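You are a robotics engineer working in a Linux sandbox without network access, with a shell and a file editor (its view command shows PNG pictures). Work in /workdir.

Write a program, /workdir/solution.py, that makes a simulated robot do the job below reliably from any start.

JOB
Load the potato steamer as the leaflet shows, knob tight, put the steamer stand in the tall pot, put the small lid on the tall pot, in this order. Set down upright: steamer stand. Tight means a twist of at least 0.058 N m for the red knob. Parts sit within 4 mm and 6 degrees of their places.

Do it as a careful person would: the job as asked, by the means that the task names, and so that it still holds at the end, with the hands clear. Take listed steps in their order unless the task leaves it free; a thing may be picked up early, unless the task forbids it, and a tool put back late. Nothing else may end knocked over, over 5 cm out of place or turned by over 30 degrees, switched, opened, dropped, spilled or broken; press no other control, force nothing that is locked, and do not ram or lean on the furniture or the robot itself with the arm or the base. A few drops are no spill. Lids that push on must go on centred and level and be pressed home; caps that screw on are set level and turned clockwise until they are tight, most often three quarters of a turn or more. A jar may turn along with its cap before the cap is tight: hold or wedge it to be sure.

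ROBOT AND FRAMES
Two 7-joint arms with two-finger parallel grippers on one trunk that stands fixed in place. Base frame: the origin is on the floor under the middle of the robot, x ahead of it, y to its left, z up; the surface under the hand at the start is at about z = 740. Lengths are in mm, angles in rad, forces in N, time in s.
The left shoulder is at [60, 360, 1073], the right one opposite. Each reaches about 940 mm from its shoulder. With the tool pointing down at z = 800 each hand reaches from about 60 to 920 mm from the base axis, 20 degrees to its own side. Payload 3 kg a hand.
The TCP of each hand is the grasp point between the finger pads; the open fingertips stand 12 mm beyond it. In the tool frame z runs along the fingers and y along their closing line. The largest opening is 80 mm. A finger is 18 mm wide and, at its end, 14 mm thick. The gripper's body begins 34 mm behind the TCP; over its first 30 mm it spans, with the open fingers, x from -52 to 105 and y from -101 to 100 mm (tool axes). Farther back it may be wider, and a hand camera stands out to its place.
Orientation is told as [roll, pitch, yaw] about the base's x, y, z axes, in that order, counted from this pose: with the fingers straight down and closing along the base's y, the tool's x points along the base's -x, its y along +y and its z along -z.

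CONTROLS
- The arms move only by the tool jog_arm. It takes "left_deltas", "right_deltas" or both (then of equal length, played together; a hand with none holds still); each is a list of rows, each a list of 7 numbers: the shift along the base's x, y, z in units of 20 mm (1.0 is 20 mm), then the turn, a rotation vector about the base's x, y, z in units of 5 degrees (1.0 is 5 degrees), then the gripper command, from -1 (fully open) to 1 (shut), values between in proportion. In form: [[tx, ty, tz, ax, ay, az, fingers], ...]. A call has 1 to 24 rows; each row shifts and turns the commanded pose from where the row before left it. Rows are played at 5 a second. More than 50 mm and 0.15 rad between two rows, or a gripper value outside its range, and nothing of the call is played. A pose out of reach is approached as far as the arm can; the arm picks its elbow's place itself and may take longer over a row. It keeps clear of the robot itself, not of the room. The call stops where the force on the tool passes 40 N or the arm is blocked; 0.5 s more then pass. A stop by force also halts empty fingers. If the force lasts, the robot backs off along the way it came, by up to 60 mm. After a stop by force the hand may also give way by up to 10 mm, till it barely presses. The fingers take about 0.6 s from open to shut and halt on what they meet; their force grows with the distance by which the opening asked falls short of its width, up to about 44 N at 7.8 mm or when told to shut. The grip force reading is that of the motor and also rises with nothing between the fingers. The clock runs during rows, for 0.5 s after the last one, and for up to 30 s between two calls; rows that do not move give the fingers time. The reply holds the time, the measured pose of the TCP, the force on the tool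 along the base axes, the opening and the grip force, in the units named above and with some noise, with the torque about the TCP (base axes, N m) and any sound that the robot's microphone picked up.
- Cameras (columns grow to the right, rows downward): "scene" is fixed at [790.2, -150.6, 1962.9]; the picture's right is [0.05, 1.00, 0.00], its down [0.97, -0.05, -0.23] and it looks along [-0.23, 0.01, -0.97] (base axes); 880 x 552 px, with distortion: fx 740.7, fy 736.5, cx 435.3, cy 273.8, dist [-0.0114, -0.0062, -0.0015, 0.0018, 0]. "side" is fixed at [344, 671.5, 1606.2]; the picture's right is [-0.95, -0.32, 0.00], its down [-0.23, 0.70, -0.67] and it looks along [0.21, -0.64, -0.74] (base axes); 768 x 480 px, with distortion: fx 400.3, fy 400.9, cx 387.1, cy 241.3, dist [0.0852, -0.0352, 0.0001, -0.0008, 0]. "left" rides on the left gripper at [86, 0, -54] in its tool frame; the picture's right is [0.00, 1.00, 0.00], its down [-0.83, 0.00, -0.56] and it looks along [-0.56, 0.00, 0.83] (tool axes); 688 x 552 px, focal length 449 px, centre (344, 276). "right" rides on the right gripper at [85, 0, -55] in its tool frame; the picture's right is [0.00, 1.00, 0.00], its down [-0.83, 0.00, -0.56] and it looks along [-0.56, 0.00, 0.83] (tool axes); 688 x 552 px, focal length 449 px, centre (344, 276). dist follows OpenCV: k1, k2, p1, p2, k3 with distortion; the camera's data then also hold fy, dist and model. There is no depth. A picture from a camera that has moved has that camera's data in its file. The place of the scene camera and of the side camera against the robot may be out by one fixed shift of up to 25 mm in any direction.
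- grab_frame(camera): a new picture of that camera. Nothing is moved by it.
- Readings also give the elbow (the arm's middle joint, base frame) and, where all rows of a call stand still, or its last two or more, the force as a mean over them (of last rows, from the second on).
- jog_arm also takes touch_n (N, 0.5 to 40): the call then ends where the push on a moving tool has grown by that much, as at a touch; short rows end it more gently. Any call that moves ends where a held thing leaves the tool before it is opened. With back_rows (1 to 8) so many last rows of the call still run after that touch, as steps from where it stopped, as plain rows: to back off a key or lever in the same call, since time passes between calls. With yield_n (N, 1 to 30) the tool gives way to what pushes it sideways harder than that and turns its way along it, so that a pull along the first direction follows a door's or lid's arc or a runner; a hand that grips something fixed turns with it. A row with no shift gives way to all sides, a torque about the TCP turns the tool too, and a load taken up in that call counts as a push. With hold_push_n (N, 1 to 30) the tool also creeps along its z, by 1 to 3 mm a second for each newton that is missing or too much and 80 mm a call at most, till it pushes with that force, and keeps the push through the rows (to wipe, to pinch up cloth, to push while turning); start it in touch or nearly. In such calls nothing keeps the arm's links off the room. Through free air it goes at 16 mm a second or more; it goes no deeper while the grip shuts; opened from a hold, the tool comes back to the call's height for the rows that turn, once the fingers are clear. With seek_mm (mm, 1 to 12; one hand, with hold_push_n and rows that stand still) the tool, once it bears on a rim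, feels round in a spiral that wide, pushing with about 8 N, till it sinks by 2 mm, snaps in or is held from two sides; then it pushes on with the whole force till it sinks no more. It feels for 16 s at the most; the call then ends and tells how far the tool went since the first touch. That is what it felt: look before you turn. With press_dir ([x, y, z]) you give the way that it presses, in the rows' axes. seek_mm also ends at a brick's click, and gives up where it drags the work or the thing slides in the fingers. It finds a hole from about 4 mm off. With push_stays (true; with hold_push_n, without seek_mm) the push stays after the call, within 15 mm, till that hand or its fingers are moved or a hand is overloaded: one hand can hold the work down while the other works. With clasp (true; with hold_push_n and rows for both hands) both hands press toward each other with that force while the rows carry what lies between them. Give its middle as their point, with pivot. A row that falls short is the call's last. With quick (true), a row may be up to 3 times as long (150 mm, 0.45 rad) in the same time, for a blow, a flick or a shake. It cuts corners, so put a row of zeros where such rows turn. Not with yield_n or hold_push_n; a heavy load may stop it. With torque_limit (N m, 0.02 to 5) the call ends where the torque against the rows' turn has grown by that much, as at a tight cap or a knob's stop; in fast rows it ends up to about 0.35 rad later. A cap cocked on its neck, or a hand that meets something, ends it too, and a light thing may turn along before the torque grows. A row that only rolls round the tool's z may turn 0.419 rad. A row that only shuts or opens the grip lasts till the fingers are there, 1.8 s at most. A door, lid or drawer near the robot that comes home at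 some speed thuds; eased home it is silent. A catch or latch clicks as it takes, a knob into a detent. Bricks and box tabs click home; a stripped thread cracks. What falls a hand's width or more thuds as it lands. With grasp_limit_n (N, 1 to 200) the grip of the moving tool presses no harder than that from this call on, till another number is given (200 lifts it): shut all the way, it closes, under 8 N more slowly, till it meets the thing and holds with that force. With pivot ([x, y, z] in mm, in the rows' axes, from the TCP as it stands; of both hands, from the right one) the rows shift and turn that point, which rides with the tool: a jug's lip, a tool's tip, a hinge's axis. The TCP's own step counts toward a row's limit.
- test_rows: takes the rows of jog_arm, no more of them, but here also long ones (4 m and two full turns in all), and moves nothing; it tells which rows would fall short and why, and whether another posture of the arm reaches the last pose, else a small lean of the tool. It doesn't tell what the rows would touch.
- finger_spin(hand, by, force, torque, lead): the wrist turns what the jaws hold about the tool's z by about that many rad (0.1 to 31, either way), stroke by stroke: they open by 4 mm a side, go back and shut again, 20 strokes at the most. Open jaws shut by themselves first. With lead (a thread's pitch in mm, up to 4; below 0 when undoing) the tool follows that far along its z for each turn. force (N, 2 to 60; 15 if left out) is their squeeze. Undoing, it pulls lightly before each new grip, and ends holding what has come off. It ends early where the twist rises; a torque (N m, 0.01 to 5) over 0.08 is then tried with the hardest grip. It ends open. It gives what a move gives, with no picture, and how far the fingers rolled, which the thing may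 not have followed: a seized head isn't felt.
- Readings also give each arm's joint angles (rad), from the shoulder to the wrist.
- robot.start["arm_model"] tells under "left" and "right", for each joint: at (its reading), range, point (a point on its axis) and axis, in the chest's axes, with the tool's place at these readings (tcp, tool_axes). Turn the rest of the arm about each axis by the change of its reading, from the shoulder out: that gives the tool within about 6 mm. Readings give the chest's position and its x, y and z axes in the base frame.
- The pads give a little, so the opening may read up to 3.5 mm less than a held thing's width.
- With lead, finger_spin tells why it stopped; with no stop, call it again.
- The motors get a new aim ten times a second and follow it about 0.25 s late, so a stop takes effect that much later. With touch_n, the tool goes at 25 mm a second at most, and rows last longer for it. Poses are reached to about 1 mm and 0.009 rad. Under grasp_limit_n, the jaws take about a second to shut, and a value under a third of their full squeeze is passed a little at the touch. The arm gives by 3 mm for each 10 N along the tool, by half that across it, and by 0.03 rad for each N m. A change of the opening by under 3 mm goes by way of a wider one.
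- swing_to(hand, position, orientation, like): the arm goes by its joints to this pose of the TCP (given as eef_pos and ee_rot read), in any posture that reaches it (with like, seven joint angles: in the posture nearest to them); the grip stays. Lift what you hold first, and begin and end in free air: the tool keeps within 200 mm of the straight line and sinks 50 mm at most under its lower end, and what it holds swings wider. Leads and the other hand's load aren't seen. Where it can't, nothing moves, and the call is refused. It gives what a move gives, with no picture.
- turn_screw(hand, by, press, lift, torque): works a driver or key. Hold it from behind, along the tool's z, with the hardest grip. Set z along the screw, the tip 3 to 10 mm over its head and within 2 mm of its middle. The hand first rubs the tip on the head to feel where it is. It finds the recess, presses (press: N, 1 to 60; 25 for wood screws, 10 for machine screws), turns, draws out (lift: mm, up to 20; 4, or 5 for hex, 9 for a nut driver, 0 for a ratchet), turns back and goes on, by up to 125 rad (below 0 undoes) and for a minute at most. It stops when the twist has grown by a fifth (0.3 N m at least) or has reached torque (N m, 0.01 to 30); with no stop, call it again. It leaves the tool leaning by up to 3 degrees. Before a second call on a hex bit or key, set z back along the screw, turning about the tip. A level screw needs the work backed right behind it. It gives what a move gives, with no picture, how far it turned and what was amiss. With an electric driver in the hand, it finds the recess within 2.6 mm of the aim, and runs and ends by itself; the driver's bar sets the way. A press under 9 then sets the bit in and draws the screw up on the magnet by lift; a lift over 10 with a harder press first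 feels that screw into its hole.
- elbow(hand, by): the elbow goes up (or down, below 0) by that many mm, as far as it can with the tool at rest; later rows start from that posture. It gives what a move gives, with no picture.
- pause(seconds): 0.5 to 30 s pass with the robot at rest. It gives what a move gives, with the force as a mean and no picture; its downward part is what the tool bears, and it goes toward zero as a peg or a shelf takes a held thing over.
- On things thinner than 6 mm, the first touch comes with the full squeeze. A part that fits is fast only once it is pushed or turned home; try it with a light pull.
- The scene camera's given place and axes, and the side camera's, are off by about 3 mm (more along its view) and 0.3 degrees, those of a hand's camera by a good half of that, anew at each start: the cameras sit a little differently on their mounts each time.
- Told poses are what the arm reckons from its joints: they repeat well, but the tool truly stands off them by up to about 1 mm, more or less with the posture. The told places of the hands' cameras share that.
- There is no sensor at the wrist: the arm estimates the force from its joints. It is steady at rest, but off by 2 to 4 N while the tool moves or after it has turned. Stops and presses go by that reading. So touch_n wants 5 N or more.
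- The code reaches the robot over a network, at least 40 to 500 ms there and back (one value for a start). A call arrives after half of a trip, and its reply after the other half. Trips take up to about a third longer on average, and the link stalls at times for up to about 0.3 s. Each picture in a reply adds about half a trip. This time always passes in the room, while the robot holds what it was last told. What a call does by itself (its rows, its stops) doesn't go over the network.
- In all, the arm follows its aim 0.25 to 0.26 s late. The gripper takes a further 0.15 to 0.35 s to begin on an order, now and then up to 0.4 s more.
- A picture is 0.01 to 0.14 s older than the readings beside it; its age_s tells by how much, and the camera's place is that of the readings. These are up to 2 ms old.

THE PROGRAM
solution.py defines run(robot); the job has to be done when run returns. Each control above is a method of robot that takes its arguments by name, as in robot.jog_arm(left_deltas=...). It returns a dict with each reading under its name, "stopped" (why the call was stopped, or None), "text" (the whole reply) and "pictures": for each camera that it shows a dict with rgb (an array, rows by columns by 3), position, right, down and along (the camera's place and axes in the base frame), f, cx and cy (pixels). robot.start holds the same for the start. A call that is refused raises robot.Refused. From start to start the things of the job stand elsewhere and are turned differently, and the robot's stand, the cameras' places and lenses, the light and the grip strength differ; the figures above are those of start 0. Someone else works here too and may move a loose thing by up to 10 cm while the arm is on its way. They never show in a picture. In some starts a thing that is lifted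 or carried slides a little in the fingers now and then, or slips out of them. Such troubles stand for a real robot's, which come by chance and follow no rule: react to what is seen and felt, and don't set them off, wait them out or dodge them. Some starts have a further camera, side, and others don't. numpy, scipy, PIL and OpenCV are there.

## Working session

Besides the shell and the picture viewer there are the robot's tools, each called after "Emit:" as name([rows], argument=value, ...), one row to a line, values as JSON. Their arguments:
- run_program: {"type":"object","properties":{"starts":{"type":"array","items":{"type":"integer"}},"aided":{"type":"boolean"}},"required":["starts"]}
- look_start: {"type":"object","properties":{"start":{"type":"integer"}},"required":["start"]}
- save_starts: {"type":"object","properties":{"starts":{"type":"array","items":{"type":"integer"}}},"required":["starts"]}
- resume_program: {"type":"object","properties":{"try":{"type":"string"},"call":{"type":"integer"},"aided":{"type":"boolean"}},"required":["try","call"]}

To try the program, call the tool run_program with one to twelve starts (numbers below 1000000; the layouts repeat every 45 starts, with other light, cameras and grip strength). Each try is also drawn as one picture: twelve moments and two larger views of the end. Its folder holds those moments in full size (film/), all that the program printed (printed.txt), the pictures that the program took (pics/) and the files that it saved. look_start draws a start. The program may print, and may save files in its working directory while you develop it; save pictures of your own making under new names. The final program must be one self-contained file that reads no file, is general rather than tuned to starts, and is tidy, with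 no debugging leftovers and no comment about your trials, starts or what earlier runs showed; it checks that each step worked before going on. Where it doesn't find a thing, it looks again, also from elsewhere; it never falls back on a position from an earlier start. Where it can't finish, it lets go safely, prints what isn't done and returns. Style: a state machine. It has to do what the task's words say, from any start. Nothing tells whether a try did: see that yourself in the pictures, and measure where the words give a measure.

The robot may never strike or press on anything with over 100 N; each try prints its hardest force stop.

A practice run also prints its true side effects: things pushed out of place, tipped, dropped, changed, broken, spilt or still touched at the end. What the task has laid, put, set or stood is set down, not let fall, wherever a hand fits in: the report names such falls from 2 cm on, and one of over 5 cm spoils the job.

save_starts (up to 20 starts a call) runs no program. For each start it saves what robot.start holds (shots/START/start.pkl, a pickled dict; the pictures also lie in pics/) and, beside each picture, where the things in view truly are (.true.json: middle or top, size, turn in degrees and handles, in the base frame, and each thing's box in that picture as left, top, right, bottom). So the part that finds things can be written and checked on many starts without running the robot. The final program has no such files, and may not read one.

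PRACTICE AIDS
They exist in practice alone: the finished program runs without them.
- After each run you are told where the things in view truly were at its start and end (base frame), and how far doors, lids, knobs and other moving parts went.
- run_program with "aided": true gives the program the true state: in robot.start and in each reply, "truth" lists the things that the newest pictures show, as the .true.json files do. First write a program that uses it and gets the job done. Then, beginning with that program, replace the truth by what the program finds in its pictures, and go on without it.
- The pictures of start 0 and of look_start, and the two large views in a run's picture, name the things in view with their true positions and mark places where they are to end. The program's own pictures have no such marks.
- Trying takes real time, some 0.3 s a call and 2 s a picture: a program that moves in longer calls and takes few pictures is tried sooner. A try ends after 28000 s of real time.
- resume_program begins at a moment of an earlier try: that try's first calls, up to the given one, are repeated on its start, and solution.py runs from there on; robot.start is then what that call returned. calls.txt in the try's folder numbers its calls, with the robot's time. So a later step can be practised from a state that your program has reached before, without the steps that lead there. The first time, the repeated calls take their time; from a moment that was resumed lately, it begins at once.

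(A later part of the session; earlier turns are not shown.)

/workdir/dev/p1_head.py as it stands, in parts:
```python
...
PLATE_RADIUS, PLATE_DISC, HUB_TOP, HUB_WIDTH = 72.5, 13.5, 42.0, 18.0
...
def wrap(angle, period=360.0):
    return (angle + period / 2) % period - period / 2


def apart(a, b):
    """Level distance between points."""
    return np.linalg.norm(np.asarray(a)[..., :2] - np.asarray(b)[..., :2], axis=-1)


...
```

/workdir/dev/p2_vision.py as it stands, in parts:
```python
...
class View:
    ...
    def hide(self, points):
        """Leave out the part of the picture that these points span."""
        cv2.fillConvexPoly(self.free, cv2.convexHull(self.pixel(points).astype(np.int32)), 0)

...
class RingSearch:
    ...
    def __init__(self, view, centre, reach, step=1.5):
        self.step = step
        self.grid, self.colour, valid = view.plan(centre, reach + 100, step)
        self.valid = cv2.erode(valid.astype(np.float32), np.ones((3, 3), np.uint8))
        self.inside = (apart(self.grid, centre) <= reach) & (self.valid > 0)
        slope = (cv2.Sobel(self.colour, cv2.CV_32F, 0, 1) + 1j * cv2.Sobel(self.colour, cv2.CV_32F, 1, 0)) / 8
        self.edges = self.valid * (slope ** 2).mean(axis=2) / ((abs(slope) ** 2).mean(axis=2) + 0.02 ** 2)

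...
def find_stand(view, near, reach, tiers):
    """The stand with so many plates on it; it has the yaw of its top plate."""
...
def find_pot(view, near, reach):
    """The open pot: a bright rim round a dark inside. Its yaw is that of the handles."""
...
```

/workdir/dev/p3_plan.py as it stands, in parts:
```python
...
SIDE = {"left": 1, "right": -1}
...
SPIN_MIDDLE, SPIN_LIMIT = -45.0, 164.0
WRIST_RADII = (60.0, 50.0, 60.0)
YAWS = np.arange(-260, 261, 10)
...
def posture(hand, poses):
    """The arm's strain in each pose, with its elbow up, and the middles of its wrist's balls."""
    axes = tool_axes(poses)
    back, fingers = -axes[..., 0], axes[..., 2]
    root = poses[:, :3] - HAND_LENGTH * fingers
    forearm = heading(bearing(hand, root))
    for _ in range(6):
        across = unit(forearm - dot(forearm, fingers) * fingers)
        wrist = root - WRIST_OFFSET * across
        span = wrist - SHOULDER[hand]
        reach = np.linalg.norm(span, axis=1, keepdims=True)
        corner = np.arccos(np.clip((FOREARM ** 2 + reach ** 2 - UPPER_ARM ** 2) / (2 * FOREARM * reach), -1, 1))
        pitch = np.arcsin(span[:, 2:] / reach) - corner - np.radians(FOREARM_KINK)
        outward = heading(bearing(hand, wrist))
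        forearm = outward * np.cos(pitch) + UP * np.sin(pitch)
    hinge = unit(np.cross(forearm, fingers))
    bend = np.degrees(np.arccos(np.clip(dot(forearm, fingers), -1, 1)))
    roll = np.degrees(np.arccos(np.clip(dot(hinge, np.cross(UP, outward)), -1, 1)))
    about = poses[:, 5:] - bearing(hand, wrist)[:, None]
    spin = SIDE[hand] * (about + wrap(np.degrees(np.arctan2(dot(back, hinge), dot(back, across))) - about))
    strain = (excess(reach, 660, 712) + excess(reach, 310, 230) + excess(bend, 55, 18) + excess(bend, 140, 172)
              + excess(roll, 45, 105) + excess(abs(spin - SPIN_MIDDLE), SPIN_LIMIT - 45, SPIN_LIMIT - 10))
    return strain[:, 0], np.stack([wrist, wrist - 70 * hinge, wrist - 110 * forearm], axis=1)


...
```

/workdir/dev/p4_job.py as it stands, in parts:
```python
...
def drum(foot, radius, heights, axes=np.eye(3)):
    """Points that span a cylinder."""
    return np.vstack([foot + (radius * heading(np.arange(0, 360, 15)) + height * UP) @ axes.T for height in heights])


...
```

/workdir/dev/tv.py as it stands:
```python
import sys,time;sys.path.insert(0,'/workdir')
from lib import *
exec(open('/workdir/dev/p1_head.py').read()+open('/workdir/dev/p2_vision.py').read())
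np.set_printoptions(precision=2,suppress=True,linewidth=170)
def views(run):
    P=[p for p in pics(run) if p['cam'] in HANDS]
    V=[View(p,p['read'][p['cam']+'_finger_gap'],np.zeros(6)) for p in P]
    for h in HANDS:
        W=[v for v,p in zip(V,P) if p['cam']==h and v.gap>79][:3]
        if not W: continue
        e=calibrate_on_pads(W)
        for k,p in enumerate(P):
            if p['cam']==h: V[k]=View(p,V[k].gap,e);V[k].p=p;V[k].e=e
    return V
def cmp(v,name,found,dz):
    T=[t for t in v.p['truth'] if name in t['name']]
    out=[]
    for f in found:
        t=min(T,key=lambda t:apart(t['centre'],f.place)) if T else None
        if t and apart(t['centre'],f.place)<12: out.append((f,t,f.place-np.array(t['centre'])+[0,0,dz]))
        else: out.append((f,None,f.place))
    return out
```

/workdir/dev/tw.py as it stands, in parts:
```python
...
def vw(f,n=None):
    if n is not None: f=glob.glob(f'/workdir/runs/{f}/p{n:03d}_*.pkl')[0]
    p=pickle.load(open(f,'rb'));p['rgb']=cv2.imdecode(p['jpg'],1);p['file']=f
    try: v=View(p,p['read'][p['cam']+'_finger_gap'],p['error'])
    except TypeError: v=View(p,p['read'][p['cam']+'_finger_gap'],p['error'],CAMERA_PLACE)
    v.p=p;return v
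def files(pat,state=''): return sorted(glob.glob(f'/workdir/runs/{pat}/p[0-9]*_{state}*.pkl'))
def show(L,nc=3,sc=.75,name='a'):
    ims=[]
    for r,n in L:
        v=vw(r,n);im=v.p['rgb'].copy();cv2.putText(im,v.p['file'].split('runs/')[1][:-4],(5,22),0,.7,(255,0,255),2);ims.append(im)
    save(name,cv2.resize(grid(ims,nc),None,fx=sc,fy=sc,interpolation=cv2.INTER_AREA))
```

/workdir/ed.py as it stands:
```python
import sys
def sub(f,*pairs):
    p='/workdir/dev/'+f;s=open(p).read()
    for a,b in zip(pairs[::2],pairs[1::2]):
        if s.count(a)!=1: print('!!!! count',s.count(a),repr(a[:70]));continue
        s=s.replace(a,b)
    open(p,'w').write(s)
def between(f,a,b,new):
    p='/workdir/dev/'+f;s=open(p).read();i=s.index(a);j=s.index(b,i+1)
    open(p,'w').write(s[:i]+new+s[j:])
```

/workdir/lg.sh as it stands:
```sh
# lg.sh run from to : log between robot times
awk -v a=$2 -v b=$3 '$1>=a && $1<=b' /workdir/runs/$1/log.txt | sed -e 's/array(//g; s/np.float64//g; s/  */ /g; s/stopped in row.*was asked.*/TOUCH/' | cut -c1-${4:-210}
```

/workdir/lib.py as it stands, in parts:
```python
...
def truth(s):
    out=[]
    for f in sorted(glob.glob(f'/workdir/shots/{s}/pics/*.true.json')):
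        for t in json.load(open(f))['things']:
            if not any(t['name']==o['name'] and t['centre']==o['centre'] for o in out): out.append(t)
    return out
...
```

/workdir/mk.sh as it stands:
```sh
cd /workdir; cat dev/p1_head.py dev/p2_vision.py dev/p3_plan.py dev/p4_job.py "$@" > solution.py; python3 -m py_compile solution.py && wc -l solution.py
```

```bash
cd /workdir && sed -n '421,$p' dev/p4_job.py; cat dev/p9_debug.py; cat dev/tw.py
```

```text
        self.take(self.scene.knob, "knob", plan_for, self.on_ground(find_knobs, KNOB_MIDDLE), 70, KNOB_WIDTH)
        self.arms.travel(self.hand, raised(self.plan.leave, 60))
        self.lower(self.plan.leave, 15, 5)
        self.let_go()
        self.scene.knob = aside
        return State.INSPECT_STAND

    def take_knob(self):
        self.take(self.scene.knob, "knob", self.plan_knob, self.on_ground(find_knobs, KNOB_MIDDLE), 70, KNOB_WIDTH)
        self.scene.knob = None
        return State.SET_KNOB

    def stroke_yaw(self):
        """The yaw from which the wrist has a whole clockwise stroke before it."""
        return bearing(self.hand, self.scene.stand.place) + SIDE[self.hand] * SPIN_MIDDLE + STROKE_ROWS * STROKE_STEP / 2

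    def knob_height(self, view):
        """Height of the middle of the knob that is between the upright fingers."""
        sightings = [knob for depth in (6, 12, 0) for knob in find_knobs(view, view.tcp - depth * UP, 25)]
        sight = first_of(sightings, "knob").place - view.eye
        return view.eye[2] + sight[2] * apart(view.tcp, view.eye) / np.linalg.norm(sight[:2])

    def set_knob(self):
        scene, arms, hand = self.scene, self.arms, self.hand
        for aside in (0, 2, -2):
            yaw = self.stroke_yaw()
            arms.travel(hand, raised(self.rod_spot(scene.stand.place, KNOB_TRAVEL).pose(0, yaw), 70))
            view = arms.look(hand)
            depth = view.tcp[2] - self.knob_height(view)
            view.hide(drum(view.tcp, 17, (-8, depth + KNOB_MIDDLE), view.tool))
            self.confirm_stand(view)
            pose = pose_at(self.rod_spot(scene.stand.place, KNOB_TRAVEL).point, 0, yaw, (aside, 0, depth))
            arms.move({hand: [raised(pose, 20)]})
            arms.move({hand: [raised(pose, 12)]})
            touched = arms.feel(hand, raised(pose, -5), 6, 2)
            if touched and abs(arms.pose(hand)[2] - pose[2]) < 3.5:
                self.knob_set, self.knob_turned = True, 0.0
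                return State.TIGHTEN_KNOB
        raise Setback("the knob does not go onto the rod")

    def turn_knob(self, rows, step):
        """Turn clockwise, and follow the thread down."""
        row = self.arms.row(self.hand, (0, 0, -THREAD_PITCH * step / 360), (0, 0, -step))
        self.arms.play({self.hand: [row] * rows})
        self.knob_turned += rows * step

    def grip_knob_anew(self):
        arms, hand = self.arms, self.hand
        arms.let_go(hand, KNOB_OPENING)
        here = arms.pose(hand)
        height = max(KNOB_TRAVEL - THREAD_PITCH * self.knob_turned / 360, 0)
        change = self.rod_spot(at_height(here, TABLE_Z), height - 2).pose(0, self.stroke_yaw()) - here
        arms.play({hand: [arms.row(hand, change[:3] / 13, (0, 0, change[5] / 13))] * 13})
        arms.grip(hand, KNOB_WIDTH)

    def tighten_knob(self):
        """Run the knob down, then turn on while pressing the stand to the table, until that has to give."""
        scene, arms = self.scene, self.arms
        if not arms.held_width[self.hand]:
            spot = self.rod_spot(scene.stand.place, KNOB_TRAVEL)
            self.plan = plan_transfer(spot, spot, (0,), self.starts())
            self.use(self.plan.hand)
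            arms.opening[self.hand] = KNOB_OPENING
            arms.travel(self.hand, spot.pose(0, self.stroke_yaw()))
            self.grip_knob_anew()
        while self.knob_turned + STROKE_ROWS * STROKE_STEP < 360 * (KNOB_TRAVEL - 0.4) / THREAD_PITCH:
            self.turn_knob(STROKE_ROWS, STROKE_STEP)
            self.grip_knob_anew()
        for _ in range(5):
            arms.play({self.hand: [arms.row(self.hand, (0, 0, -1.0))] * 2})
            self.confirm_stand(arms.look(self.hand))
            for _ in range(5):
                yaw = scene.stand.yaw
                self.turn_knob(6, 9)
                view = arms.look(self.hand)
                self.confirm_stand(view)
                if yaw - scene.stand.yaw > 35:
                    if self.knob_height(view) > self.rod_spot(scene.stand.place, 3).point[2]:
                        raise Setback("the knob jams before it is down")
                    self.let_go()
                    self.knob_tight = True
                    return State.INSPECT_STAND
            self.grip_knob_anew()
        raise Setback("the knob does not get tight")

    # ----------------------------------------------------------- stand and lid

    def pot_spot(self):
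        return self.rod_spot(at_height(self.scene.pot.place, TABLE_Z + POT_FLOOR), -3)

    def plan_stand(self, stand):
        return plan_transfer(self.rod_spot(stand.place, -3), self.pot_spot(), (0, 8, -8, 16, -16, -22), self.starts(["right"]))

    def take_stand(self):
        scene = self.scene
        self.use("right")
        view = self.look_at(scene.pot.place + POT_TOP * UP, 270, 0)
        scene.pot = first_of(find_pot(view, scene.pot.place, 20), "pot")
        self.take(scene.stand, "stand", self.plan_stand, lambda *where: find_stand(*where, TIERS), 80, KNOB_WIDTH)
        return State.LOWER_STAND

    def lower_stand(self):
        scene, arms = self.scene, self.arms
        if apart(scene.stand.place, scene.pot.place) > POT_RADIUS:
            arms.travel("right", at_z(self.plan.leave, STAND_CARRY_Z), STAND_CARRY_Z, 20)
            self.watch_pot()
            pose = self.pot_spot().pose(*self.plan.leave[4:])
            arms.move({"right": [at_z(pose, STAND_CARRY_Z - 10)]})
        else:
            pose = self.plan.leave
            arms.move({"right": [raised(self.plan.take, 8), raised(pose, 8)]}, 4)
        arms.feel("right", raised(pose, -5), 10, 5)
        if arms.pose("right")[2] > pose[2] + 15:
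            raise Setback("the stand met something on its way into the pot")
        self.let_go()
        scene.stand.place = at_height(scene.pot.place, TABLE_Z + POT_FLOOR)
        return State.INSPECT_POT

    def watch_pot(self):
        """The load hides the pot from the hand that bears it, so the other hand looks."""
        scene, arms = self.scene, self.arms
        rim = scene.pot.place + POT_TOP * UP
        arms.travel("left", pose_at(rim, -12, -75, CAMERA_PLACE + 600 * CAMERA_AXES[2]))
        view = arms.look("left")
        self.park("left")
        view.hide(drum(arms.pose("right")[:3], PLATE_RADIUS, (-135, 0)))
        first_of(find_pot(view, scene.pot.place, 8), "pot")

    def inspect_pot(self):
        scene = self.scene
        self.use("right")
        view = self.look_at(scene.pot.place + POT_TOP * UP, 270, 0)
        scene.pot = first_of(find_pot(view, scene.pot.place, 20), "pot")
        scene.stand = first_of(find_stand(view, at_height(scene.pot.place, TABLE_Z + POT_FLOOR), 22, TIERS), "stand")
        if apart(scene.stand.place, scene.pot.place) > PLACE_TOLERANCE or scene.stand.slant > 5:
            self.setbacks[self.progress()] += 1
            return State.TAKE_STAND
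        self.stand_in_pot = True
        return State.TAKE_LID

    def lid_spot(self, foot):
        return Spot(foot + LID_KNOB_MIDDLE * UP, 3, 62, self.scene.posts(self.scene.lid))

    def lid_seat(self):
        return at_height(self.scene.pot.place, TABLE_Z + POT_TOP - LID_SINK)

    def plan_lid(self, lid):
        source = self.lid_spot(lid.place + LID_KNOB_MIDDLE * (lid.axes[:, 2] - UP))
        return plan_transfer(source, self.lid_spot(self.lid_seat()), (0, 10, -10, 20, -20), self.starts(["right"]))

    def take_lid(self):
        self.take(self.scene.lid, "lid", self.plan_lid, find_lid, 130, LID_KNOB_WIDTH)
        return State.SET_LID

    def set_lid(self):
        scene, arms = self.scene, self.arms
        arms.travel("right", raised(self.plan.leave, 100), LID_CARRY_Z, 30)
        view = arms.look("right")
        view.hide(drum(view.tcp, 22, (-8, 28), view.tool))
        scene.pot = first_of(find_pot(view, scene.pot.place, 12), "pot")
        if self.lower(self.lid_spot(self.lid_seat()).pose(*self.plan.leave[4:]), 20, 5) > 15:
            raise Setback("the lid met something over the pot")
        self.let_go(LID_CARRY_Z)
        scene.lid.place = self.lid_seat()
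        return State.INSPECT_LID

    def inspect_lid(self):
        scene = self.scene
        view = self.look_at(scene.pot.place + POT_TOP * UP, 270, 0)
        scene.lid = first_of(find_lid(view, self.lid_seat(), 30), "lid")
        if np.linalg.norm(scene.lid.place - self.lid_seat()) > PLACE_TOLERANCE or scene.lid.slant > 3:
            self.setbacks[self.progress()] += 1
            return State.TAKE_LID
        self.lid_on = True
        return State.FINISH

    # ------------------------------------------------------------------ ending

    def recover(self):
        arms, hand = self.arms, self.hand
        if arms.held_width[hand] and self.knob_tight == self.knob_set:
            height = max(PLATE_CARRY_Z, STAND_CARRY_Z * self.knob_tight)
            arms.travel(hand, raised(self.plan.take, 60), height, 25)
            self.lower(self.plan.take, 40, 3)
        here = arms.pose(hand)
        arms.let_go(hand, max(arms.opening[hand], min(arms.gap(hand) + 18, WIDE_OPEN)), max(TRAVEL_Z, min(here[2] + 60, LID_CARRY_Z)))
        return State.SURVEY

    def finish(self):
        undone = {f"{TIERS - self.scene.tiers} plate(s) not on the stand": self.scene.tiers < TIERS,
                  f"{self.potatoes_left()} potato(es) not loaded": self.potatoes_left(),
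                  "knob not tight": not self.knob_tight, "stand not in the pot": not self.stand_in_pot,
                  "lid not on the pot": not self.lid_on}
        left = [text for text, so in undone.items() if so]
        print("Not done: " + ", ".join(left) + "." if left else "The steamer is loaded and in the pot, and the lid is on.")
        for hand in HANDS:
            self.park(hand)


def run(robot):
    Job(robot).run()


# ---- development logger (not part of the final program)
import pickle, time, traceback, sys
np.set_printoptions(precision=1, suppress=True, linewidth=200)
LOG = open("log.txt", "w")
G = dict(n=0, state="", truth=[], job=None)
def log(*a):
    t = G["job"].arms.readings["t"] if G["job"] else 0
    print(f"{t:6.1f}", *a, file=LOG); LOG.flush()
_step = Job.step
def step(self, state):
    G["job"] = self; G["state"] = state.name
    log("==", state.name, self.progress())
    r = _step(self, state)
    if r is State.RECOVER: log("SETBACK")
    return r
Job.step = step
_sb = Setback.__init__
def sb(self, *a): log("!!", *a); _sb(self, *a)
Setback.__init__ = sb
def look(self, hand):
    r = self.robot.grab_frame(camera=hand); p = dict(r["pictures"][hand]); G["truth"] = r.get("truth") or []
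    j = G["job"]
    q = dict(p, truth=G["truth"], cam=hand, error=self.camera_error[hand], read={k: v for k, v in self.readings.items() if k not in ("pictures", "truth", "arm_model")},
             tiers=j.scene.tiers, stand=j.scene.stand and (j.scene.stand.place, j.scene.stand.yaw), held=j.held and (j.held.place, j.held.axes), wood=j.wood.get(hand))
    del q["rgb"]; q["jpg"] = cv2.imencode(".png", np.asarray(p["rgb"]))[1]
    pickle.dump(q, open(f"p{G['n']:03d}_{G['state']}.pkl", "wb")); log("look", G["n"], hand); G["n"] += 1
    st = [t for t in G["truth"] if "stand" in t["name"]]
    if st and G["state"].startswith(("INSPECT", "TIGHT")):
        c = np.array(st[0]["centre"])
        log("  truth", [(t["name"].split()[-1], *t["centre"], t["yaw"], t["tilt"]) for t in G["truth"] if apart(t["centre"], c) < 75])
    return View(p, self.gap(hand), self.camera_error[hand])
Arms.look = look
_play = Arms.play
def play(self, rows, **o):
    try: return _play(self, rows, **o)
    finally:
        R = self.readings
        for h in rows: log("  ", sys._getframe(1).f_code.co_name, h[0], len(rows[h]), self.pose(h), "F", R[h + "_wrist_force"], R[h + "_wrist_torque"][2], "gap", R[h + "_finger_gap"], R[h + "_grasp_force"], np.degrees(R[h + "_joint angles"]).round().astype(int), (R.get("stopped") or "")[:150], [(k, R[k]) for k in R if "sound" in k or "reach" in k or "hear" in k] or "")
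        for k in [k for k in R if "sound" in k or "reach" in k or "hear" in k]: del R[k]
Arms.play = play
def wrapfind(fn, key):
    f = globals()[fn]
    def g(view, near, reach, *a, **k):
        out = f(view, near, reach, *a, **k)
        if reach < 200:
            T = [t for t in G["truth"] if key in t["name"]]
            log("  ", fn, np.array(near), [(o.place, round(float(o.score), 2), round(o.yaw, 1), round(o.slant, 1), "err", o.place[:2] - min(T, key=lambda t: apart(t["centre"], o.place))["centre"][:2] if T else "") for o in out])
        return out
    globals()[fn] = g
for fn, key in [("find_plates", "plate"), ("find_bare_stand", "stand"), ("find_pot", "tall"), ("find_lid", "lid"), ("find_knobs", "knob"), ("find_potatoes", "scrub")]: wrapfind(fn, key)
_rc = read_cups
def read_cups(view, stand, tiers):
    out = _rc(view, stand, tiers); log("   cups", [(s[:2], p and (p.place - s)[:2], p and round(float(p.score), 2)) for s, p in out]); return out
_mh = Job.measure_held_plate
def mh(self, view):
    a = self.held; _mh(self, view); b = self.held
    log("   held", a.place, "->", b.place, Rotation.from_matrix(b.axes @ a.axes.T).as_rotvec(degrees=True), round(b.score, 2))
Job.measure_held_plate = mh
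_tk = Job.take
def tk(self, *a, **k):
    _tk(self, *a, **k); log("   plan", self.plan)
Job.take = tk
_ts = Job.take_stock
def ts(self, *a):
    t = time.process_time(); m = _ts(self, *a); s = self.scene
    log("   stock", m, round(time.process_time() - t, 1), s.back, s.tiers, [(p.place[:2].round(), round(float(p.score), 2)) for p in [s.stand, s.pot, s.lid, s.knob] + s.plates + s.potatoes if p], self.arms.camera_error); return m
Job.take_stock = ts
_kh = Job.knob_height
def kh(self, view):
    z = _kh(self, view); log("   knob z", round(z, 1), "tcp", view.tcp); return z
Job.knob_height = kh
import sys,time;sys.path.insert(0,'/workdir')
from lib import *
exec(''.join(open(f'/workdir/dev/{f}.py').read() for f in('p1_head','p2_vision','p3_plan','p4_job')))
np.set_printoptions(precision=2,suppress=True,linewidth=170)
def vw(f,n=None):
    if n is not None: f=glob.glob(f'/workdir/runs/{f}/p{n:03d}_*.pkl')[0]
    p=pickle.load(open(f,'rb'));p['rgb']=cv2.imdecode(p['jpg'],1);p['file']=f
    try: v=View(p,p['read'][p['cam']+'_finger_gap'],p['error'])
    except TypeError: v=View(p,p['read'][p['cam']+'_finger_gap'],p['error'],CAMERA_PLACE)
    v.p=p;return v
def files(pat,state=''): return sorted(glob.glob(f'/workdir/runs/{pat}/p[0-9]*_{state}*.pkl'))
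def show(L,nc=3,sc=.75,name='a'):
    ims=[]
    for r,n in L:
        v=vw(r,n);im=v.p['rgb'].copy();cv2.putText(im,v.p['file'].split('runs/')[1][:-4],(5,22),0,.7,(255,0,255),2);ims.append(im)
    save(name,cv2.resize(grid(ims,nc),None,fx=sc,fy=sc,interpolation=cv2.INTER_AREA))
```

```bash
cd /workdir && cat lib.py | head -60; cat dev/t2.py; ls runs; ls runs/012_start0 | head -100 | tr '\n' ' '; head -5 runs/012_start0/calls.txt
```

```text
import pickle,json,glob,numpy as np,cv2,os
def load(s): return pickle.load(open(f'/workdir/shots/{s}/start.pkl','rb'))
def truth(s):
    out=[]
    for f in sorted(glob.glob(f'/workdir/shots/{s}/pics/*.true.json')):
        for t in json.load(open(f))['things']:
            if not any(t['name']==o['name'] and t['centre']==o['centre'] for o in out): out.append(t)
    return out
def save(n,im): cv2.imwrite(f'/workdir/v/{n}.png',im[...,::-1] if im.ndim==3 else im)
def grid(ims,nc):
    h=max(i.shape[0] for i in ims);w=max(i.shape[1] for i in ims)
    nr=-(-len(ims)//nc);o=np.zeros((nr*h,nc*w,3),np.uint8)
    for k,i in enumerate(ims):
        if i.ndim==2:i=np.dstack([i]*3)
        o[k//nc*h:k//nc*h+i.shape[0],k%nc*w:k%nc*w+i.shape[1]]=i
    return o
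def pics(run):
    fs=sorted(glob.glob(f'/workdir/runs/{run}'+('' if '_' in run else '*')+'/p[0-9]*.pkl'))
    return [dict(pickle.load(open(f,'rb')),file=f) for f in fs]
def proj(p,X):
    d=np.asarray(X,float)-p['position']; z=d@p['along']
    return np.stack([p['cx']+p['f']*(d@p['right'])/z,p['cy']+p.get('fy',p['f'])*(d@p['down'])/z],-1)
def plane(p,o,ex,ey,half,res):
    a=np.arange(-half,half+1e-6,res); U,V=np.meshgrid(a,a)
    uv=proj(p,np.array(o,float)+U[...,None]*np.array(ex)+V[...,None]*np.array(ey)).astype(np.float32)
    return cv2.remap(p['rgb'],uv[...,0],uv[...,1],cv2.INTER_CUBIC)
def ruled(im,half,res,st=10):
    im=im.copy();o=im.copy()
    for a in np.arange(-(half//st)*st,half+1,st):
        k=int(round((a+half)/res)); c=(0,255,0) if a%(5*st)==0 else (0,200,255)
        cv2.line(o,(k,0),(k,9999),c,1);cv2.line(o,(0,k),(9999,k),c,1)
        cv2.putText(im,str(int(a)),(k+1,10),0,.33,(255,0,255));cv2.putText(im,str(int(a)),(0,k-1),0,.33,(255,0,255))
    return cv2.addWeighted(im,.75,o,.25,0)
# offline planner test on true layouts
exec(open('/workdir/dev/tv.py').read()+open('/workdir/dev/p3_plan.py').read()+open('/workdir/dev/p4_job.py').read())
def fmt(p): return f"{p.hand[0]}{p.take[4]:.0f}/{p.take[5]:.0f}>{p.leave[5]:.0f}:{p.cost:.1f}"
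for s in map(int,sys.argv[1:]):
    class R: start=load(s)
    j=Job(R);sc=j.scene;T=truth(s);t0=time.time()
    def get(n,mid=None): return [Thing(at_height(t['centre'],t['foot_top_z'][0]+(mid or 0)),1,turn('z',t['yaw']+90)) for t in T if n in t['name']]
    if not(get('stand') and get('tall') and get('lid') and get('knob')): print(s,'incomplete');continue
    sc.stand,sc.pot,sc.lid,sc.knob=get('stand')[0],get('tall')[0],get('lid')[0],get('knob',16)[0];sc.plates=get('plate');sc.potatoes=get('scrub',14);sc.widen()
    o=f'{s}: K {fmt(j.plan_knob(sc.knob))}'
    if j.plan_knob(sc.knob).cost>4: o+=' F '+fmt(plan_transfer(j.knob_spot(sc.knob,1),j.knob_spot(Thing(np.array([550,300,800.]))),(0,12,-12,-22,22,32),j.starts()));sc.knob=None
    for tier in range(3):
        if sc.plates:
            pl=min(sc.plates,key=lambda p:j.plan_plate(p).cost+apart(p.place,sc.stand.place)/100);P=j.plan_plate(pl);o+=' | P '+fmt(P);sc.plates.remove(pl)
            sc.stand.axes=turn('z',pl.yaw+P.leave[5]-P.take[5])
        sc.tiers+=1;sc.empty_cups=list(CUP_ANGLES)
        for k in range(3):
            if not sc.potatoes:break
            ps=sorted(sc.potatoes,key=lambda p:-min(j.potato_spot(p,3).costs(h,t,YAWS).min() for h,t in product(HANDS,POTATO_TILTS)));p=next((p for p in ps if j.plan_potato(p).cost<8),ps[-1]);P=j.plan_potato(p)
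            o+=f' {P.hand[0]}{P.take[4]:.0f}:{P.cost:.1f}';sc.potatoes.remove(p);sc.empty_cups.remove(min(sc.empty_cups,key=lambda a:apart(j.cup_spot(a).point,P.leave)))
    print(o,'| S',fmt(j.plan_stand(sc.stand)),'L',fmt(j.plan_lid(sc.lid)),f'{time.time()-t0:.0f}s',flush=True)
003_start0
004_start1
005_start1
006_start1
007_start1
008_start1
009_start1
010_start1
011_start2
011_start20
011_start22
011_start3
011_start7
011_start9
012_start0
012_start1
012_start4
012_start6
calls.txt film film.png log.txt p000_SURVEY.pkl p001_SURVEY.pkl p002_SURVEY.pkl p003_SURVEY.pkl p004_CALIBRATE.pkl p005_CALIBRATE.pkl p006_CALIBRATE.pkl p007_TAKE_PLATE.pkl p008_THREAD_PLATE.pkl p009_INSPECT_STAND.pkl p010_TAKE_POTATO.pkl p011_TAKE_POTATO.pkl p012_SEAT_POTATO.pkl p013_INSPECT_STAND.pkl p014_TAKE_POTATO.pkl p015_SURVEY.pkl p016_SURVEY.pkl p017_INSPECT_STAND.pkl p018_TAKE_POTATO.pkl p019_SURVEY.pkl p020_SURVEY.pkl p021_INSPECT_STAND.pkl p022_TAKE_POTATO.pkl p023_SEAT_POTATO.pkl p024_INSPECT_STAND.pkl p025_TAKE_POTATO.pkl p026_SEAT_POTATO.pkl p027_INSPECT_STAND.pkl p028_TAKE_PLATE.pkl p029_THREAD_PLATE.pkl p030_INSPECT_STAND.pkl p031_TAKE_POTATO.pkl p032_TAKE_POTATO.pkl p033_SEAT_POTATO.pkl p034_INSPECT_STAND.pkl p035_TAKE_POTATO.pkl p036_SEAT_POTATO.pkl p037_INSPECT_STAND.pkl p038_TAKE_POTATO.pkl p039_TAKE_POTATO.pkl p040_SEAT_POTATO.pkl p041_INSPECT_STAND.pkl p042_TAKE_PLATE.pkl p043_THREAD_PLATE.pkl p044_INSPECT_STAND.pkl p045_TAKE_POTATO.pkl p046_SEAT_POTATO.pkl p047_INSPECT_STAND.pkl p048_TAKE_POTATO.pkl p049_TAKE_POTATO.pkl p050_SEAT_POTATO.pkl p051_INSPECT_STAND.pkl p052_TAKE_POTATO.pkl p053_TAKE_POTATO.pkl p054_SEAT_POTATO.pkl p055_INSPECT_STAND.pkl p056_TAKE_KNOB.pkl p057_SET_KNOB.pkl p058_SET_KNOB.pkl p059_TIGHTEN_KNOB.pkl p060_TIGHTEN_KNOB.pkl p061_TIGHTEN_KNOB.pkl p062_TIGHTEN_KNOB.pkl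 p063_TIGHTEN_KNOB.pkl p064_TIGHTEN_KNOB.pkl p065_TIGHTEN_KNOB.pkl p066_TIGHTEN_KNOB.pkl p067_INSPECT_STAND.pkl p068_TAKE_STAND.pkl p069_TAKE_STAND.pkl p070_LOWER_STAND.pkl p071_SURVEY.pkl p072_SURVEY.pkl p073_INSPECT_STAND.pkl p074_SURVEY.pkl p075_SURVEY.pkl p076_INSPECT_STAND.pkl p077_TAKE_STAND.pkl p078_TAKE_STAND.pkl p079_LOWER_STAND.pkl p080_SURVEY.pkl p081_SURVEY.pkl p082_INSPECT_STAND.pkl p083_SURVEY.pkl p084_SURVEY.pkl p085_SURVEY.pkl p086_SURVEY.pkl p087_SURVEY.pkl p088_SURVEY.pkl p089_SURVEY.pkl p090_SURVEY.pkl p091_SURVEY.pkl p092_SURVEY.pkl p093_SURVEY.pkl p094_SURVEY.pkl p095_SURVEY.pkl 1 2.0 s jog_arm
2 2.1 s grab_frame
3 2.9 s grab_frame
4 10.3 s jog_arm
5 10.4 s grab_frame
```

```bash
cd /workdir && for s in 0 1 4 6; do echo start $s; grep '!!' runs/012_start$s/log.txt | cut -c1-150; done; grep stock runs/012_start4/log.txt | tail -2 | sed -e 's/array(//g; s/  */ /g' | cut -c1-600
```

```text
start 0
 103.9 !! the thing slipped out of the fingers
 131.6 !! the thing slipped out of the fingers
 529.6 !! the pot is not where it was expected
 551.6 !! the stand is not where it was expected
 589.7 !! the pot is not where it was expected
 612.2 !! a potato is not in its cup
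 659.9 !! not found: potatoes
 720.4 !! not found: potatoes
 782.9 !! not found: potatoes
 845.6 !! not found: potatoes
 910.1 !! not found: potatoes
start 1
 541.3 !! the pot is not where it was expected
 600.6 !! the pot is not where it was expected
 657.1 !! the pot is not where it was expected
 715.0 !! the pot is not where it was expected
 772.0 !! the pot is not where it was expected
 826.2 !! the pot is not where it was expected
start 4
 332.3 !! the stand is not where it was expected
 404.6 !! the stand has turned
 455.0 !! the stand has turned
 513.0 !! the hand does not fit at the potato
 528.9 !! the hand does not fit at the potato
 545.5 !! the hand does not fit at the potato
 562.1 !! the hand does not fit at the potato
 576.1 !! the hand does not fit at the potato
 592.1 !! the hand does not fit at the potato
start 6
 223.7 !! the fingers met something beside the plate
 311.2 !! the hand does not fit at the potato
 546.4 !! the pot is not where it was expected
 597.3 !! the pot is not where it was expected
 649.1 !! the pot is not where it was expected
 701.2 !! the pot is not where it was expected
 751.5 !! the pot is not where it was expected
 803.3 !! the pot is not where it was expected
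 567.2 stock [] 3.2 983.1787293120371 3 [([652., 50.]), 0.72), ([ 558., -401.]), 0.94), ([ 668., -139.]), 0.8), ([566., 288.]), 0.93), ([953., 308.]), 0.85)] {'left': [ 1. , -0.7, -1.1, -3.3, 1.2, 0.4]), 'right': [ 0.1, 2.3, -0. , 3.6, -0.1, 0.6])}
 582.5 stock [] 3.4 983.6359896904112 3 [([653., 50.]), 0.72), ([ 558., -401.]), 0.94), ([ 668., -140.]), 0.82), ([566., 289.]), 0.92), ([954., 307.]), 0.79)] {'left': [ 1. , -0.7, -1.1, -3.3, 1.2, 0.4]), 'right': [ 0.1, 2.3, -0. , 3.6, -0.1, 0.6])}
```

```bash
cd /workdir && grep stock runs/012_start4/log.txt | sed -e 's/array(//g; s/  */ /g; s/{.left.*//' | cut -c1-520; grep stock runs/012_start6/log.txt | sed -e 's/array(//g; s/  */ /g; s/{.left.*//' | cut -c1-520 | head -5; ls runs/012_start4 | grep SURVEY | tr '\n' ' '; python3 -c "
exec(open('dev/tw.py').read())
show([('012_start4',n) for n in (0,1,57,58)],2,.8)"
```

```text
 1.6 stock ['stand', 'knob', 'plates', 'potatoes'] 2.8 590.0 0 [([ 559., -401.]), 0.94), ([ 671., -139.]), 0.83)] 
 8.1 stock ['stand', 'knob', 'plates', 'potatoes'] 5.8 590.0 0 [([ 559., -401.]), 0.94), ([ 671., -139.]), 0.83)] 
 17.4 stock [] 13.3 802.485756388413 0 [([652., 47.]), 0.81), ([ 559., -401.]), 0.94), ([ 671., -139.]), 0.83), ([565., 288.]), 0.92), ([449., 249.]), 0.76), ([444., 420.]), 0.69), ([604., 424.]), 0.66), ([ 458., -179.]), 0.91), ([ 511., -124.]), 0.91), ([511., -72.]), 0.91), ([ 404., -134.]), 0.9), ([537., 38.]), 0.84), ([438., 27.]), 0.84), ([365., 17.]), 0.82), ([374., 125.]), 0.79), ([ 355., -190.]), 0.78)] 
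 347.7 stock [] 2.6 982.5278722305743 3 [([653., 50.]), 0.69), ([ 558., -401.]), 0.94), ([ 668., -139.]), 0.83), ([566., 288.]), 0.94), ([953., 308.]), 0.85), ([437., 26.]), 0.83), ([377., 126.]), 0.68)] 
 421.0 stock [] 3.6 982.5793222220057 3 [([653., 50.]), 0.74), ([ 558., -401.]), 0.94), ([ 668., -139.]), 0.81), ([566., 289.]), 0.94), ([953., 308.]), 0.81), ([378., 124.]), 0.69)] 
 471.2 stock [] 3.3 982.644026168635 3 [([653., 50.]), 0.73), ([ 558., -401.]), 0.94), ([ 668., -139.]), 0.82), ([566., 289.]), 0.93), ([953., 307.]), 0.85), ([377., 123.]), 0.67)] 
 519.8 stock [] 3.5 982.644026168635 3 [([653., 50.]), 0.73), ([ 558., -401.]), 0.94), ([ 668., -139.]), 0.82), ([566., 289.]), 0.94), ([952., 308.]), 0.85)] 
 535.2 stock [] 3.5 982.644026168635 3 [([653., 50.]), 0.73), ([ 558., -401.]), 0.94), ([ 668., -139.]), 0.83), ([566., 289.]), 0.93), ([952., 307.]), 0.84), ([368., 21.]), 0.69)] 
 551.9 stock [] 3.7 983.1787293120371 3 [([653., 50.]), 0.72), ([ 558., -401.]), 0.94), ([ 668., -140.]), 0.81), ([566., 289.]), 0.93), ([953., 308.]), 0.8)] 
 567.2 stock [] 3.2 983.1787293120371 3 [([652., 50.]), 0.72), ([ 558., -401.]), 0.94), ([ 668., -139.]), 0.8), ([566., 288.]), 0.93), ([953., 308.]), 0.85)] 
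 582.5 stock [] 3.4 983.6359896904112 3 [([653., 50.]), 0.72), ([ 558., -401.]), 0.94), ([ 668., -140.]), 0.82), ([566., 289.]), 0.92), ([954., 307.]), 0.79)] 
 1.6 stock ['pot', 'potatoes'] 4.7 705.9139398941506 0 [([556., 51.]), 0.87), ([ 694., -157.]), 0.71), ([636., 210.]), 0.91), ([459., 415.]), 0.69), ([620., 416.]), 0.64), ([460., 246.]), 0.63), ([461., -74.]), 0.92), ([ 527., -145.]), 0.91), ([ 417., -157.]), 0.9), ([ 390., -250.]), 0.87), ([ 351., -107.]), 0.85), ([ 536., -257.]), 0.84), ([406., -1.]), 0.84), ([382., 74.]), 0.77)] 
 8.8 stock [] 9.3 757.7586037773373 0 [([556., 52.]), 0.88), ([ 560., -435.]), 0.94), ([ 696., -156.]), 0.8), ([636., 210.]), 0.91), ([459., 415.]), 0.75), ([460., 246.]), 0.75), ([620., 415.]), 0.73), ([460., -73.]), 0.92), ([ 417., -157.]), 0.92), ([ 527., -145.]), 0.91), ([ 390., -250.]), 0.87), ([ 351., -107.]), 0.86), ([ 536., -257.]), 0.84), ([406., -1.]), 0.84), ([663., 18.]), 0.82), ([383., 74.]), 0.78), ([ 728., -459.]), 0.63)] 
 228.5 stock ['potatoes'] 4.6 757.7586037773373 2 [([555., 53.]), 0.81), ([ 560., -434.]), 0.95), ([ 692., -155.]), 0.83), ([636., 209.]), 0.93), ([522., 428.]), 0.69), ([ 526., -145.]), 0.89), ([ 536., -256.]), 0.86)] 
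 234.9 stock [] 9.0 989.3307736083598 2 [([555., 53.]), 0.81), ([ 560., -434.]), 0.95), ([ 692., -155.]), 0.83), ([636., 209.]), 0.93), ([522., 428.]), 0.69), ([ 526., -145.]), 0.91), ([ 536., -256.]), 0.87), ([959., 289.]), 0.81)] 
 316.2 stock ['potatoes'] 2.8 989.3307736083598 3 [([556., 52.]), 0.79), ([ 560., -434.]), 0.95), ([ 692., -155.]), 0.84), ([635., 209.]), 0.95)] 
p000_SURVEY.pkl p001_SURVEY.pkl p002_SURVEY.pkl p003_SURVEY.pkl p004_SURVEY.pkl p005_SURVEY.pkl p042_SURVEY.pkl p043_SURVEY.pkl p051_SURVEY.pkl p052_SURVEY.pkl p057_SURVEY.pkl p058_SURVEY.pkl p064_SURVEY.pkl p065_SURVEY.pkl p067_SURVEY.pkl p068_SURVEY.pkl p070_SURVEY.pkl p071_SURVEY.pkl p073_SURVEY.pkl p074_SURVEY.pkl p076_SURVEY.pkl p077_SURVEY.pkl 
```

View /workdir/v/a.png

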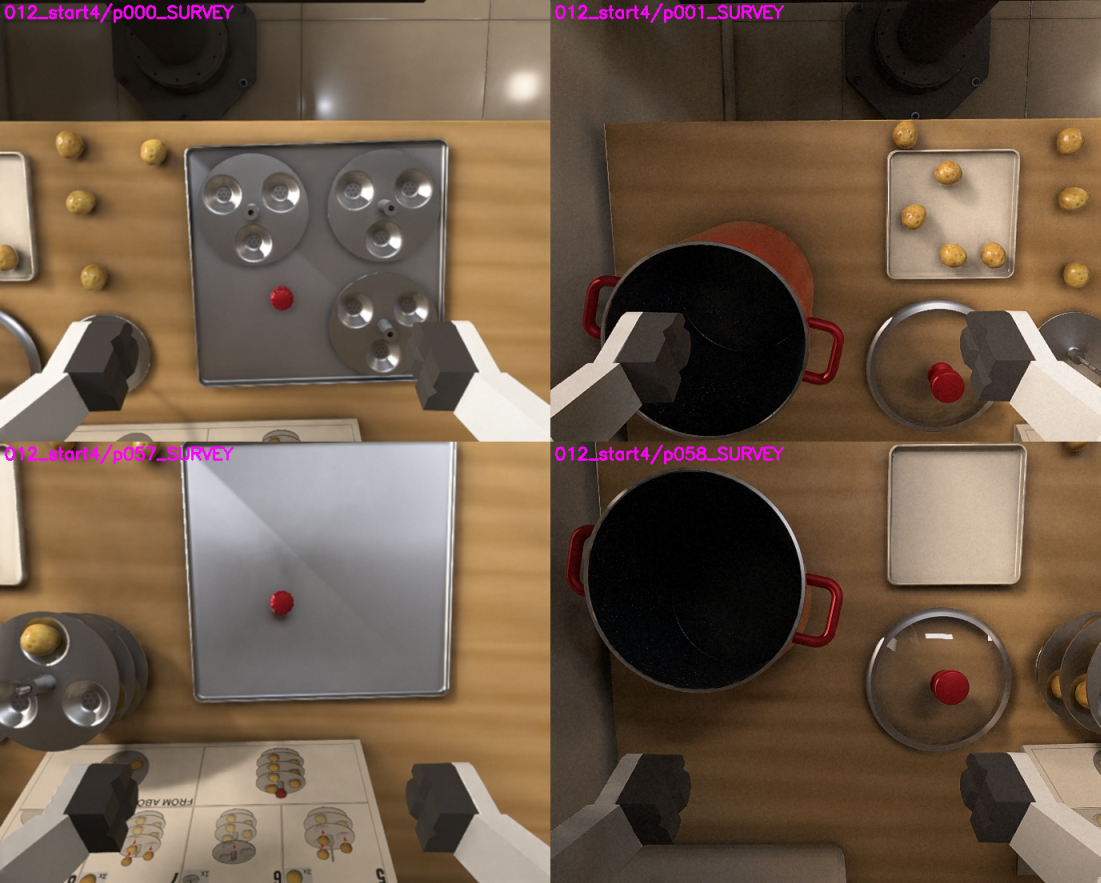

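```bash
cd /workdir && ls shots | tr '\n' ' '; python3 - <<'E'
from lib import *
for s in sorted(map(int,os.listdir('shots'))):
    T=truth(s)
    g=lambda n:np.array([t['centre'][:2] for t in T if n in t['name']]).round().astype(int)
    f=lambda a:'-' if not len(a) else (f"{a[0,0]},{a[0,1]}" if len(a)==1 else f"{len(a)}:x{a[:,0].min()}..{a[:,0].max()} y{a[:,1].min()}..{a[:,1].max()}")
    print(s,'S',f(g('stand')),'K',f(g('knob')),'P',f(g('plate')),'p',f(g('scrub')),'pot',f(g('tall')),'lid',f(g('lid')))
print(set(t['name'] for t in T))
E
```

```text
0 1 10 11 12 13 14 15 16 17 18 19 2 20 21 22 23 24 25 26 27 28 29 3 4 5 6 7 8 9 0 S 603,8 K 431,46 P 3:x470..681 y183..361 p 9:x404..757 y-277..48 pot 549,-470 lid 705,-190
1 S 591,64 K 683,205 P 3:x460..620 y245..415 p 9:x358..711 y-230..102 pot 568,-365 lid 670,-140
2 S 448,65 K 254,381 P 3:x324..520 y254..415 p 9:x257..587 y-189..67 pot 434,-429 lid 650,-148
3 S 701,-54 K 799,161 P 3:x589..758 y136..322 p 9:x507..826 y-413..-25 pot 721,-516 lid 820,-240
4 S 653,48 K 566,290 P 3:x446..605 y252..426 p 9:x356..540 y-189..127 pot 559,-400 lid 670,-140
5 S 695,60 K 728,150 P 3:x594..761 y254..424 p 9:x503..856 y-171..132 pot 689,-404 lid 820,-140
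6 S 555,51 K 635,209 P 3:x460..620 y245..415 p 9:x351..665 y-256..71 pot 560,-435 lid 692,-156
7 S 736,26 K 744,152 P 3:x610..770 y195..365 p 9:x507..835 y-342..52 pot 641,-457 lid 820,-190
8 S 645,60 K 751,230 P 3:x552..720 y233..428 p 9:x452..797 y-237..105 pot 698,-431 lid 814,-141
9 S 448,43 K 603,50 P 3:x364..527 y255..526 p 9:x251..580 y-286..111 pot 451,-390 lid 570,-140
10 S 496,46 K 784,17 P 3:x545..705 y255..429 p 9:x509..769 y-180..118 pot 658,-415 lid 770,-140
11 S 589,89 K 743,247 P 3:x542..702 y258..428 p 9:x468..798 y-298..108 pot 641,-450 lid 770,-140
12 S 553,61 K 432,82 P 3:x455..615 y255..445 p 9:x353..654 y-236..28 pot 586,-425 lid 688,-141
13 S 544,65 K 704,-7 P 3:x442..613 y254..424 p 9:x355..663 y-229..111 pot 525,-421 lid 670,-140
14 S 565,87 K 683,4 P 3:x476..635 y259..452 p 9:x338..517 y-288..118 pot 558,-404 lid 670,-140
15 S 646,47 K 542,108 P 3:x552..712 y230..428 p 9:x460..775 y-190..92 pot 647,-399 lid 770,-140
16 S 587,-2 K 673,122 P 3:x482..663 y194..430 p 9:x397..727 y-324..42 pot 618,-474 lid 720,-190
17 S 575,0 K 633,220 P 3:x501..672 y204..374 p 9:x407..731 y-346..49 pot 592,-470 lid 738,-194
18 S 545,10 K 689,18 P 3:x460..638 y206..376 p 9:x359..685 y-326..54 pot 531,-469 lid 670,-190
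19 S 671,7 K 680,173 P 3:x560..738 y195..365 p 9:x464..588 y-301..24 pot 667,-435 lid 770,-190
20 S 671,52 K 773,11 P 3:x540..740 y228..417 p 9:x463..779 y-285..92 pot 608,-395 lid 770,-140
21 S 553,62 K 668,208 P 3:x469..627 y230..423 p 9:x376..693 y-291..85 pot 507,-426 lid 670,-140
22 S 658,24 K 714,151 P 3:x539..733 y203..399 p 9:x471..785 y-363..66 pot 698,-458 lid 770,-190
23 S 678,64 K 497,123 P 3:x508..687 y254..424 p 9:x401..577 y-324..81 pot 589,-418 lid 727,-143
24 S 495,24 K 591,38 P 3:x390..550 y205..376 p 9:x313..657 y-310..68 pot 520,-435 lid 620,-190
25 S 695,60 K 504,305 P 3:x584..776 y245..432 p 9:x508..819 y-207..107 pot 673,-399 lid 820,-140
26 S 645,60 K 747,125 P 3:x547..707 y238..423 p 9:x455..799 y-303..77 pot 633,-346 lid 770,-140
27 S 760,66 K 533,115 P 3:x607..771 y259..429 p 9:x505..691 y-318..82 pot 760,-413 lid 820,-140
28 S 546,65 K 618,192 P 3:x442..620 y245..479 p 9:x354..702 y-226..118 pot 571,-407 lid 678,-144
29 S 689,-19 K 834,223 P 3:x572..762 y149..342 p 9:x528..840 y-346..9 pot 685,-493 lid 820,-240
{'red knob', 'steaming plate', 'steamer stand', 'scrubbed potato', 'small lid', 'tall pot'}
```

```bash
cd /workdir && python3 - <<'E'
from ed import *
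sub('p2_vision.py',"self.inside = (apart(self.grid, centre) <= reach) & (self.valid > 0)","self.inside = apart(self.grid, centre) <= reach")
sub('p3_plan.py',"WRIST_RADII = (60.0, 50.0, 60.0)","WRIST_RADII = (60.0, 53.0, 60.0, 33.0)",
"""    return strain[:, 0], np.stack([wrist, wrist - 70 * hinge, wrist - 110 * forearm], axis=1)""",
"""    bulge = wrist - SIDE[hand] * 75 * hinge
    return strain[:, 0], np.stack([wrist, bulge, wrist - 110 * forearm, bulge - 110 * forearm], axis=1)""")
E
cat > dev/t3.py <<'E'
exec(open('/workdir/dev/tw.py').read())
def tr(v,n): return [t for t in v.p['truth'] if n in t['name']]
for f in files('012_start[016]','LOWER_STAND')[::2]:
    v=vw(f);pot=tr(v,'tall')[0];v.hide(drum(np.array(v.p['read']['right_eef_pos']),PLATE_RADIUS,(-135,0)))
    print(f[14:],[(round(float(p.score),2),p.place[:2]-pot['centre'][:2]) for p in find_pot(v,np.array(pot['centre']),8)])
for f in files('012_start*','SEAT_POTATO'):
    v=vw(f);v.hide(drum(v.tcp,19,(-10,20),v.tool));pl,yaw=v.p['stand']
    o=find_stand(v,pl,12,v.p['tiers'])
    print(f[18:30],v.p['tiers'],np.degrees(v.p['read'][v.p['cam']+'_ee_rot'])[1:].round(),[(round(float(p.score),2),(p.place-pl)[:2].round(1),round(wrap(p.yaw-yaw,120),1)) for p in o])
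E
python3 dev/t3.py | sed -e 's/array(//g; s/np.float64//g; s/  */ /g'
```

```text
012_start0/p070_LOWER_STAND.pkl [(0.91, [-3.33, 5.38]))]
012_start1/p059_LOWER_STAND.pkl [(0.94, [0.69, 1.21]))]
012_start1/p071_LOWER_STAND.pkl [(0.94, [1.03, 0.53]))]
012_start1/p083_LOWER_STAND.pkl [(0.93, [0.64, 0.96]))]
012_start6/p078_LOWER_STAND.pkl [(0.92, [0.29, 1.02]))]
012_start6/p090_LOWER_STAND.pkl [(0.92, [0.13, 1.56]))]
012_start6/p102_LOWER_STAND.pkl [(0.93, [0.32, 0.95]))]
start0/p012_ 1 [15. 30.] [(0.74, [-0.8, -0.4]), (0.3))]
start0/p023_ 1 [-15. 140.] [(0.92, [0.3, 0.2]), (-1.8))]
start0/p026_ 1 [ 25. -120.] [(0.74, [ 1.3, -0.1]), (-1.4))]
start0/p033_ 2 [ 15. -100.] [(0.75, [0.2, 1.3]), (0.4))]
start0/p036_ 2 [15. 20.] [(0.74, [-0.6, -0.7]), (-0.2))]
start0/p040_ 2 [ 25. 140.] [(0.81, [-0.6, -0.1]), (0.4))]
start0/p046_ 3 [ 15. -90.] [(0.75, [0.4, 0.6]), (1.2))]
start0/p050_ 3 [ 25. 110.] [(0.82, [-1.1, 0.1]), (0.5))]
start0/p054_ 3 [ 35. 140.] [(0.73, [-0.3, -0.3]), (0.2))]
start1/p009_ 1 [15. 20.] [(0.77, [ 0.1, -0.4]), (-0.9))]
start1/p012_ 1 [ 25. -10.] [(0.8, [-0.1, -0.2]), (0.2))]
start1/p016_ 1 [ 25. 130.] [(0.86, [-0.7, -1.3]), (0.4))]
start1/p022_ 2 [ 25. -20.] [(0.75, [-0.3, 0.1]), (-1.7))]
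start1/p026_ 2 [15. 10.] [(0.77, [0.3, 0.1]), (1.8))]
start1/p029_ 2 [ 15. 130.] [(0.82, [-0.4, -1.1]), (-0.9))]
start1/p036_ 3 [ 0. -30.] [(0.63, [-0.1, -0.3]), (0.3))]
start1/p039_ 3 [ 15. -10.] [(0.57, [ 0.1, -0. ]), (0.7))]
start1/p042_ 3 [25. 10.] [(0.79, [0., 0.]), (2.4))]
start4/p013_ 1 [15. 20.] [(0.79, [0.1, 0.3]), (0.1))]
start4/p017_ 1 [ 15. -100.] [(0.82, [-0.1, 0.3]), (-0.4))]
start4/p021_ 1 [ 25. 130.] [(0.82, [ 1.4, -0.2]), (-0.1))]
start4/p028_ 2 [ 0. -70.] [(0.71, [-0. , 0.7]), (-0.1))]
start4/p031_ 2 [ -15. -170.] [(0.75, [0.6, 0.4]), (0.2))]
start4/p035_ 2 [ 25. 130.] [(0.83, [ 1.1, -0.1]), (-0.9))]
start4/p041_ 3 [ 15. -10.] [(0.53, [-0.5, 0.4]), (0.5))]
start4/p046_ 3 [ 15. -10.] [(0.61, [-1. , -1.2]), (-0.1))]
start4/p050_ 3 [ 15. 120.] [(0.68, [ 0.9, -0.5]), (-1.2))]
start4/p056_ 3 [ 15. 120.] [(0.69, [ 1. , -1.5]), (-1.0))]
start4/p062_ 3 [ 15. 120.] [(0.68, [ 1.1, -1.2]), (-1.4))]
start6/p012_ 1 [ 15. -21.] [(0.76, [-0. , -0.3]), (0.7))]
start6/p015_ 1 [25. 10.] [(0.77, [0.2, 0.1]), (0.2))]
start6/p018_ 1 [ 35. 129.] [(0.81, [0.4, 0.3]), (0.0))]
start6/p024_ 2 [15. 10.] [(0.74, [0.7, 0.3]), (-0.6))]
start6/p028_ 2 [ 25. -100.] [(0.83, [0.5, 0.2]), (-0.0))]
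start6/p031_ 2 [ 25. 130.] [(0.84, [ 0.3, -0. ]), (-0.5))]
start6/p043_ 3 [ 15. -10.] [(0.71, [ 0.5, -0.6]), (0.4))]
start6/p046_ 3 [15. 10.] [(0.55, [0.1, 0.7]), (1.9))]
start6/p061_ 3 [15. 10.] [(0.83, [-0.1, 0.2]), (1.0))]
```

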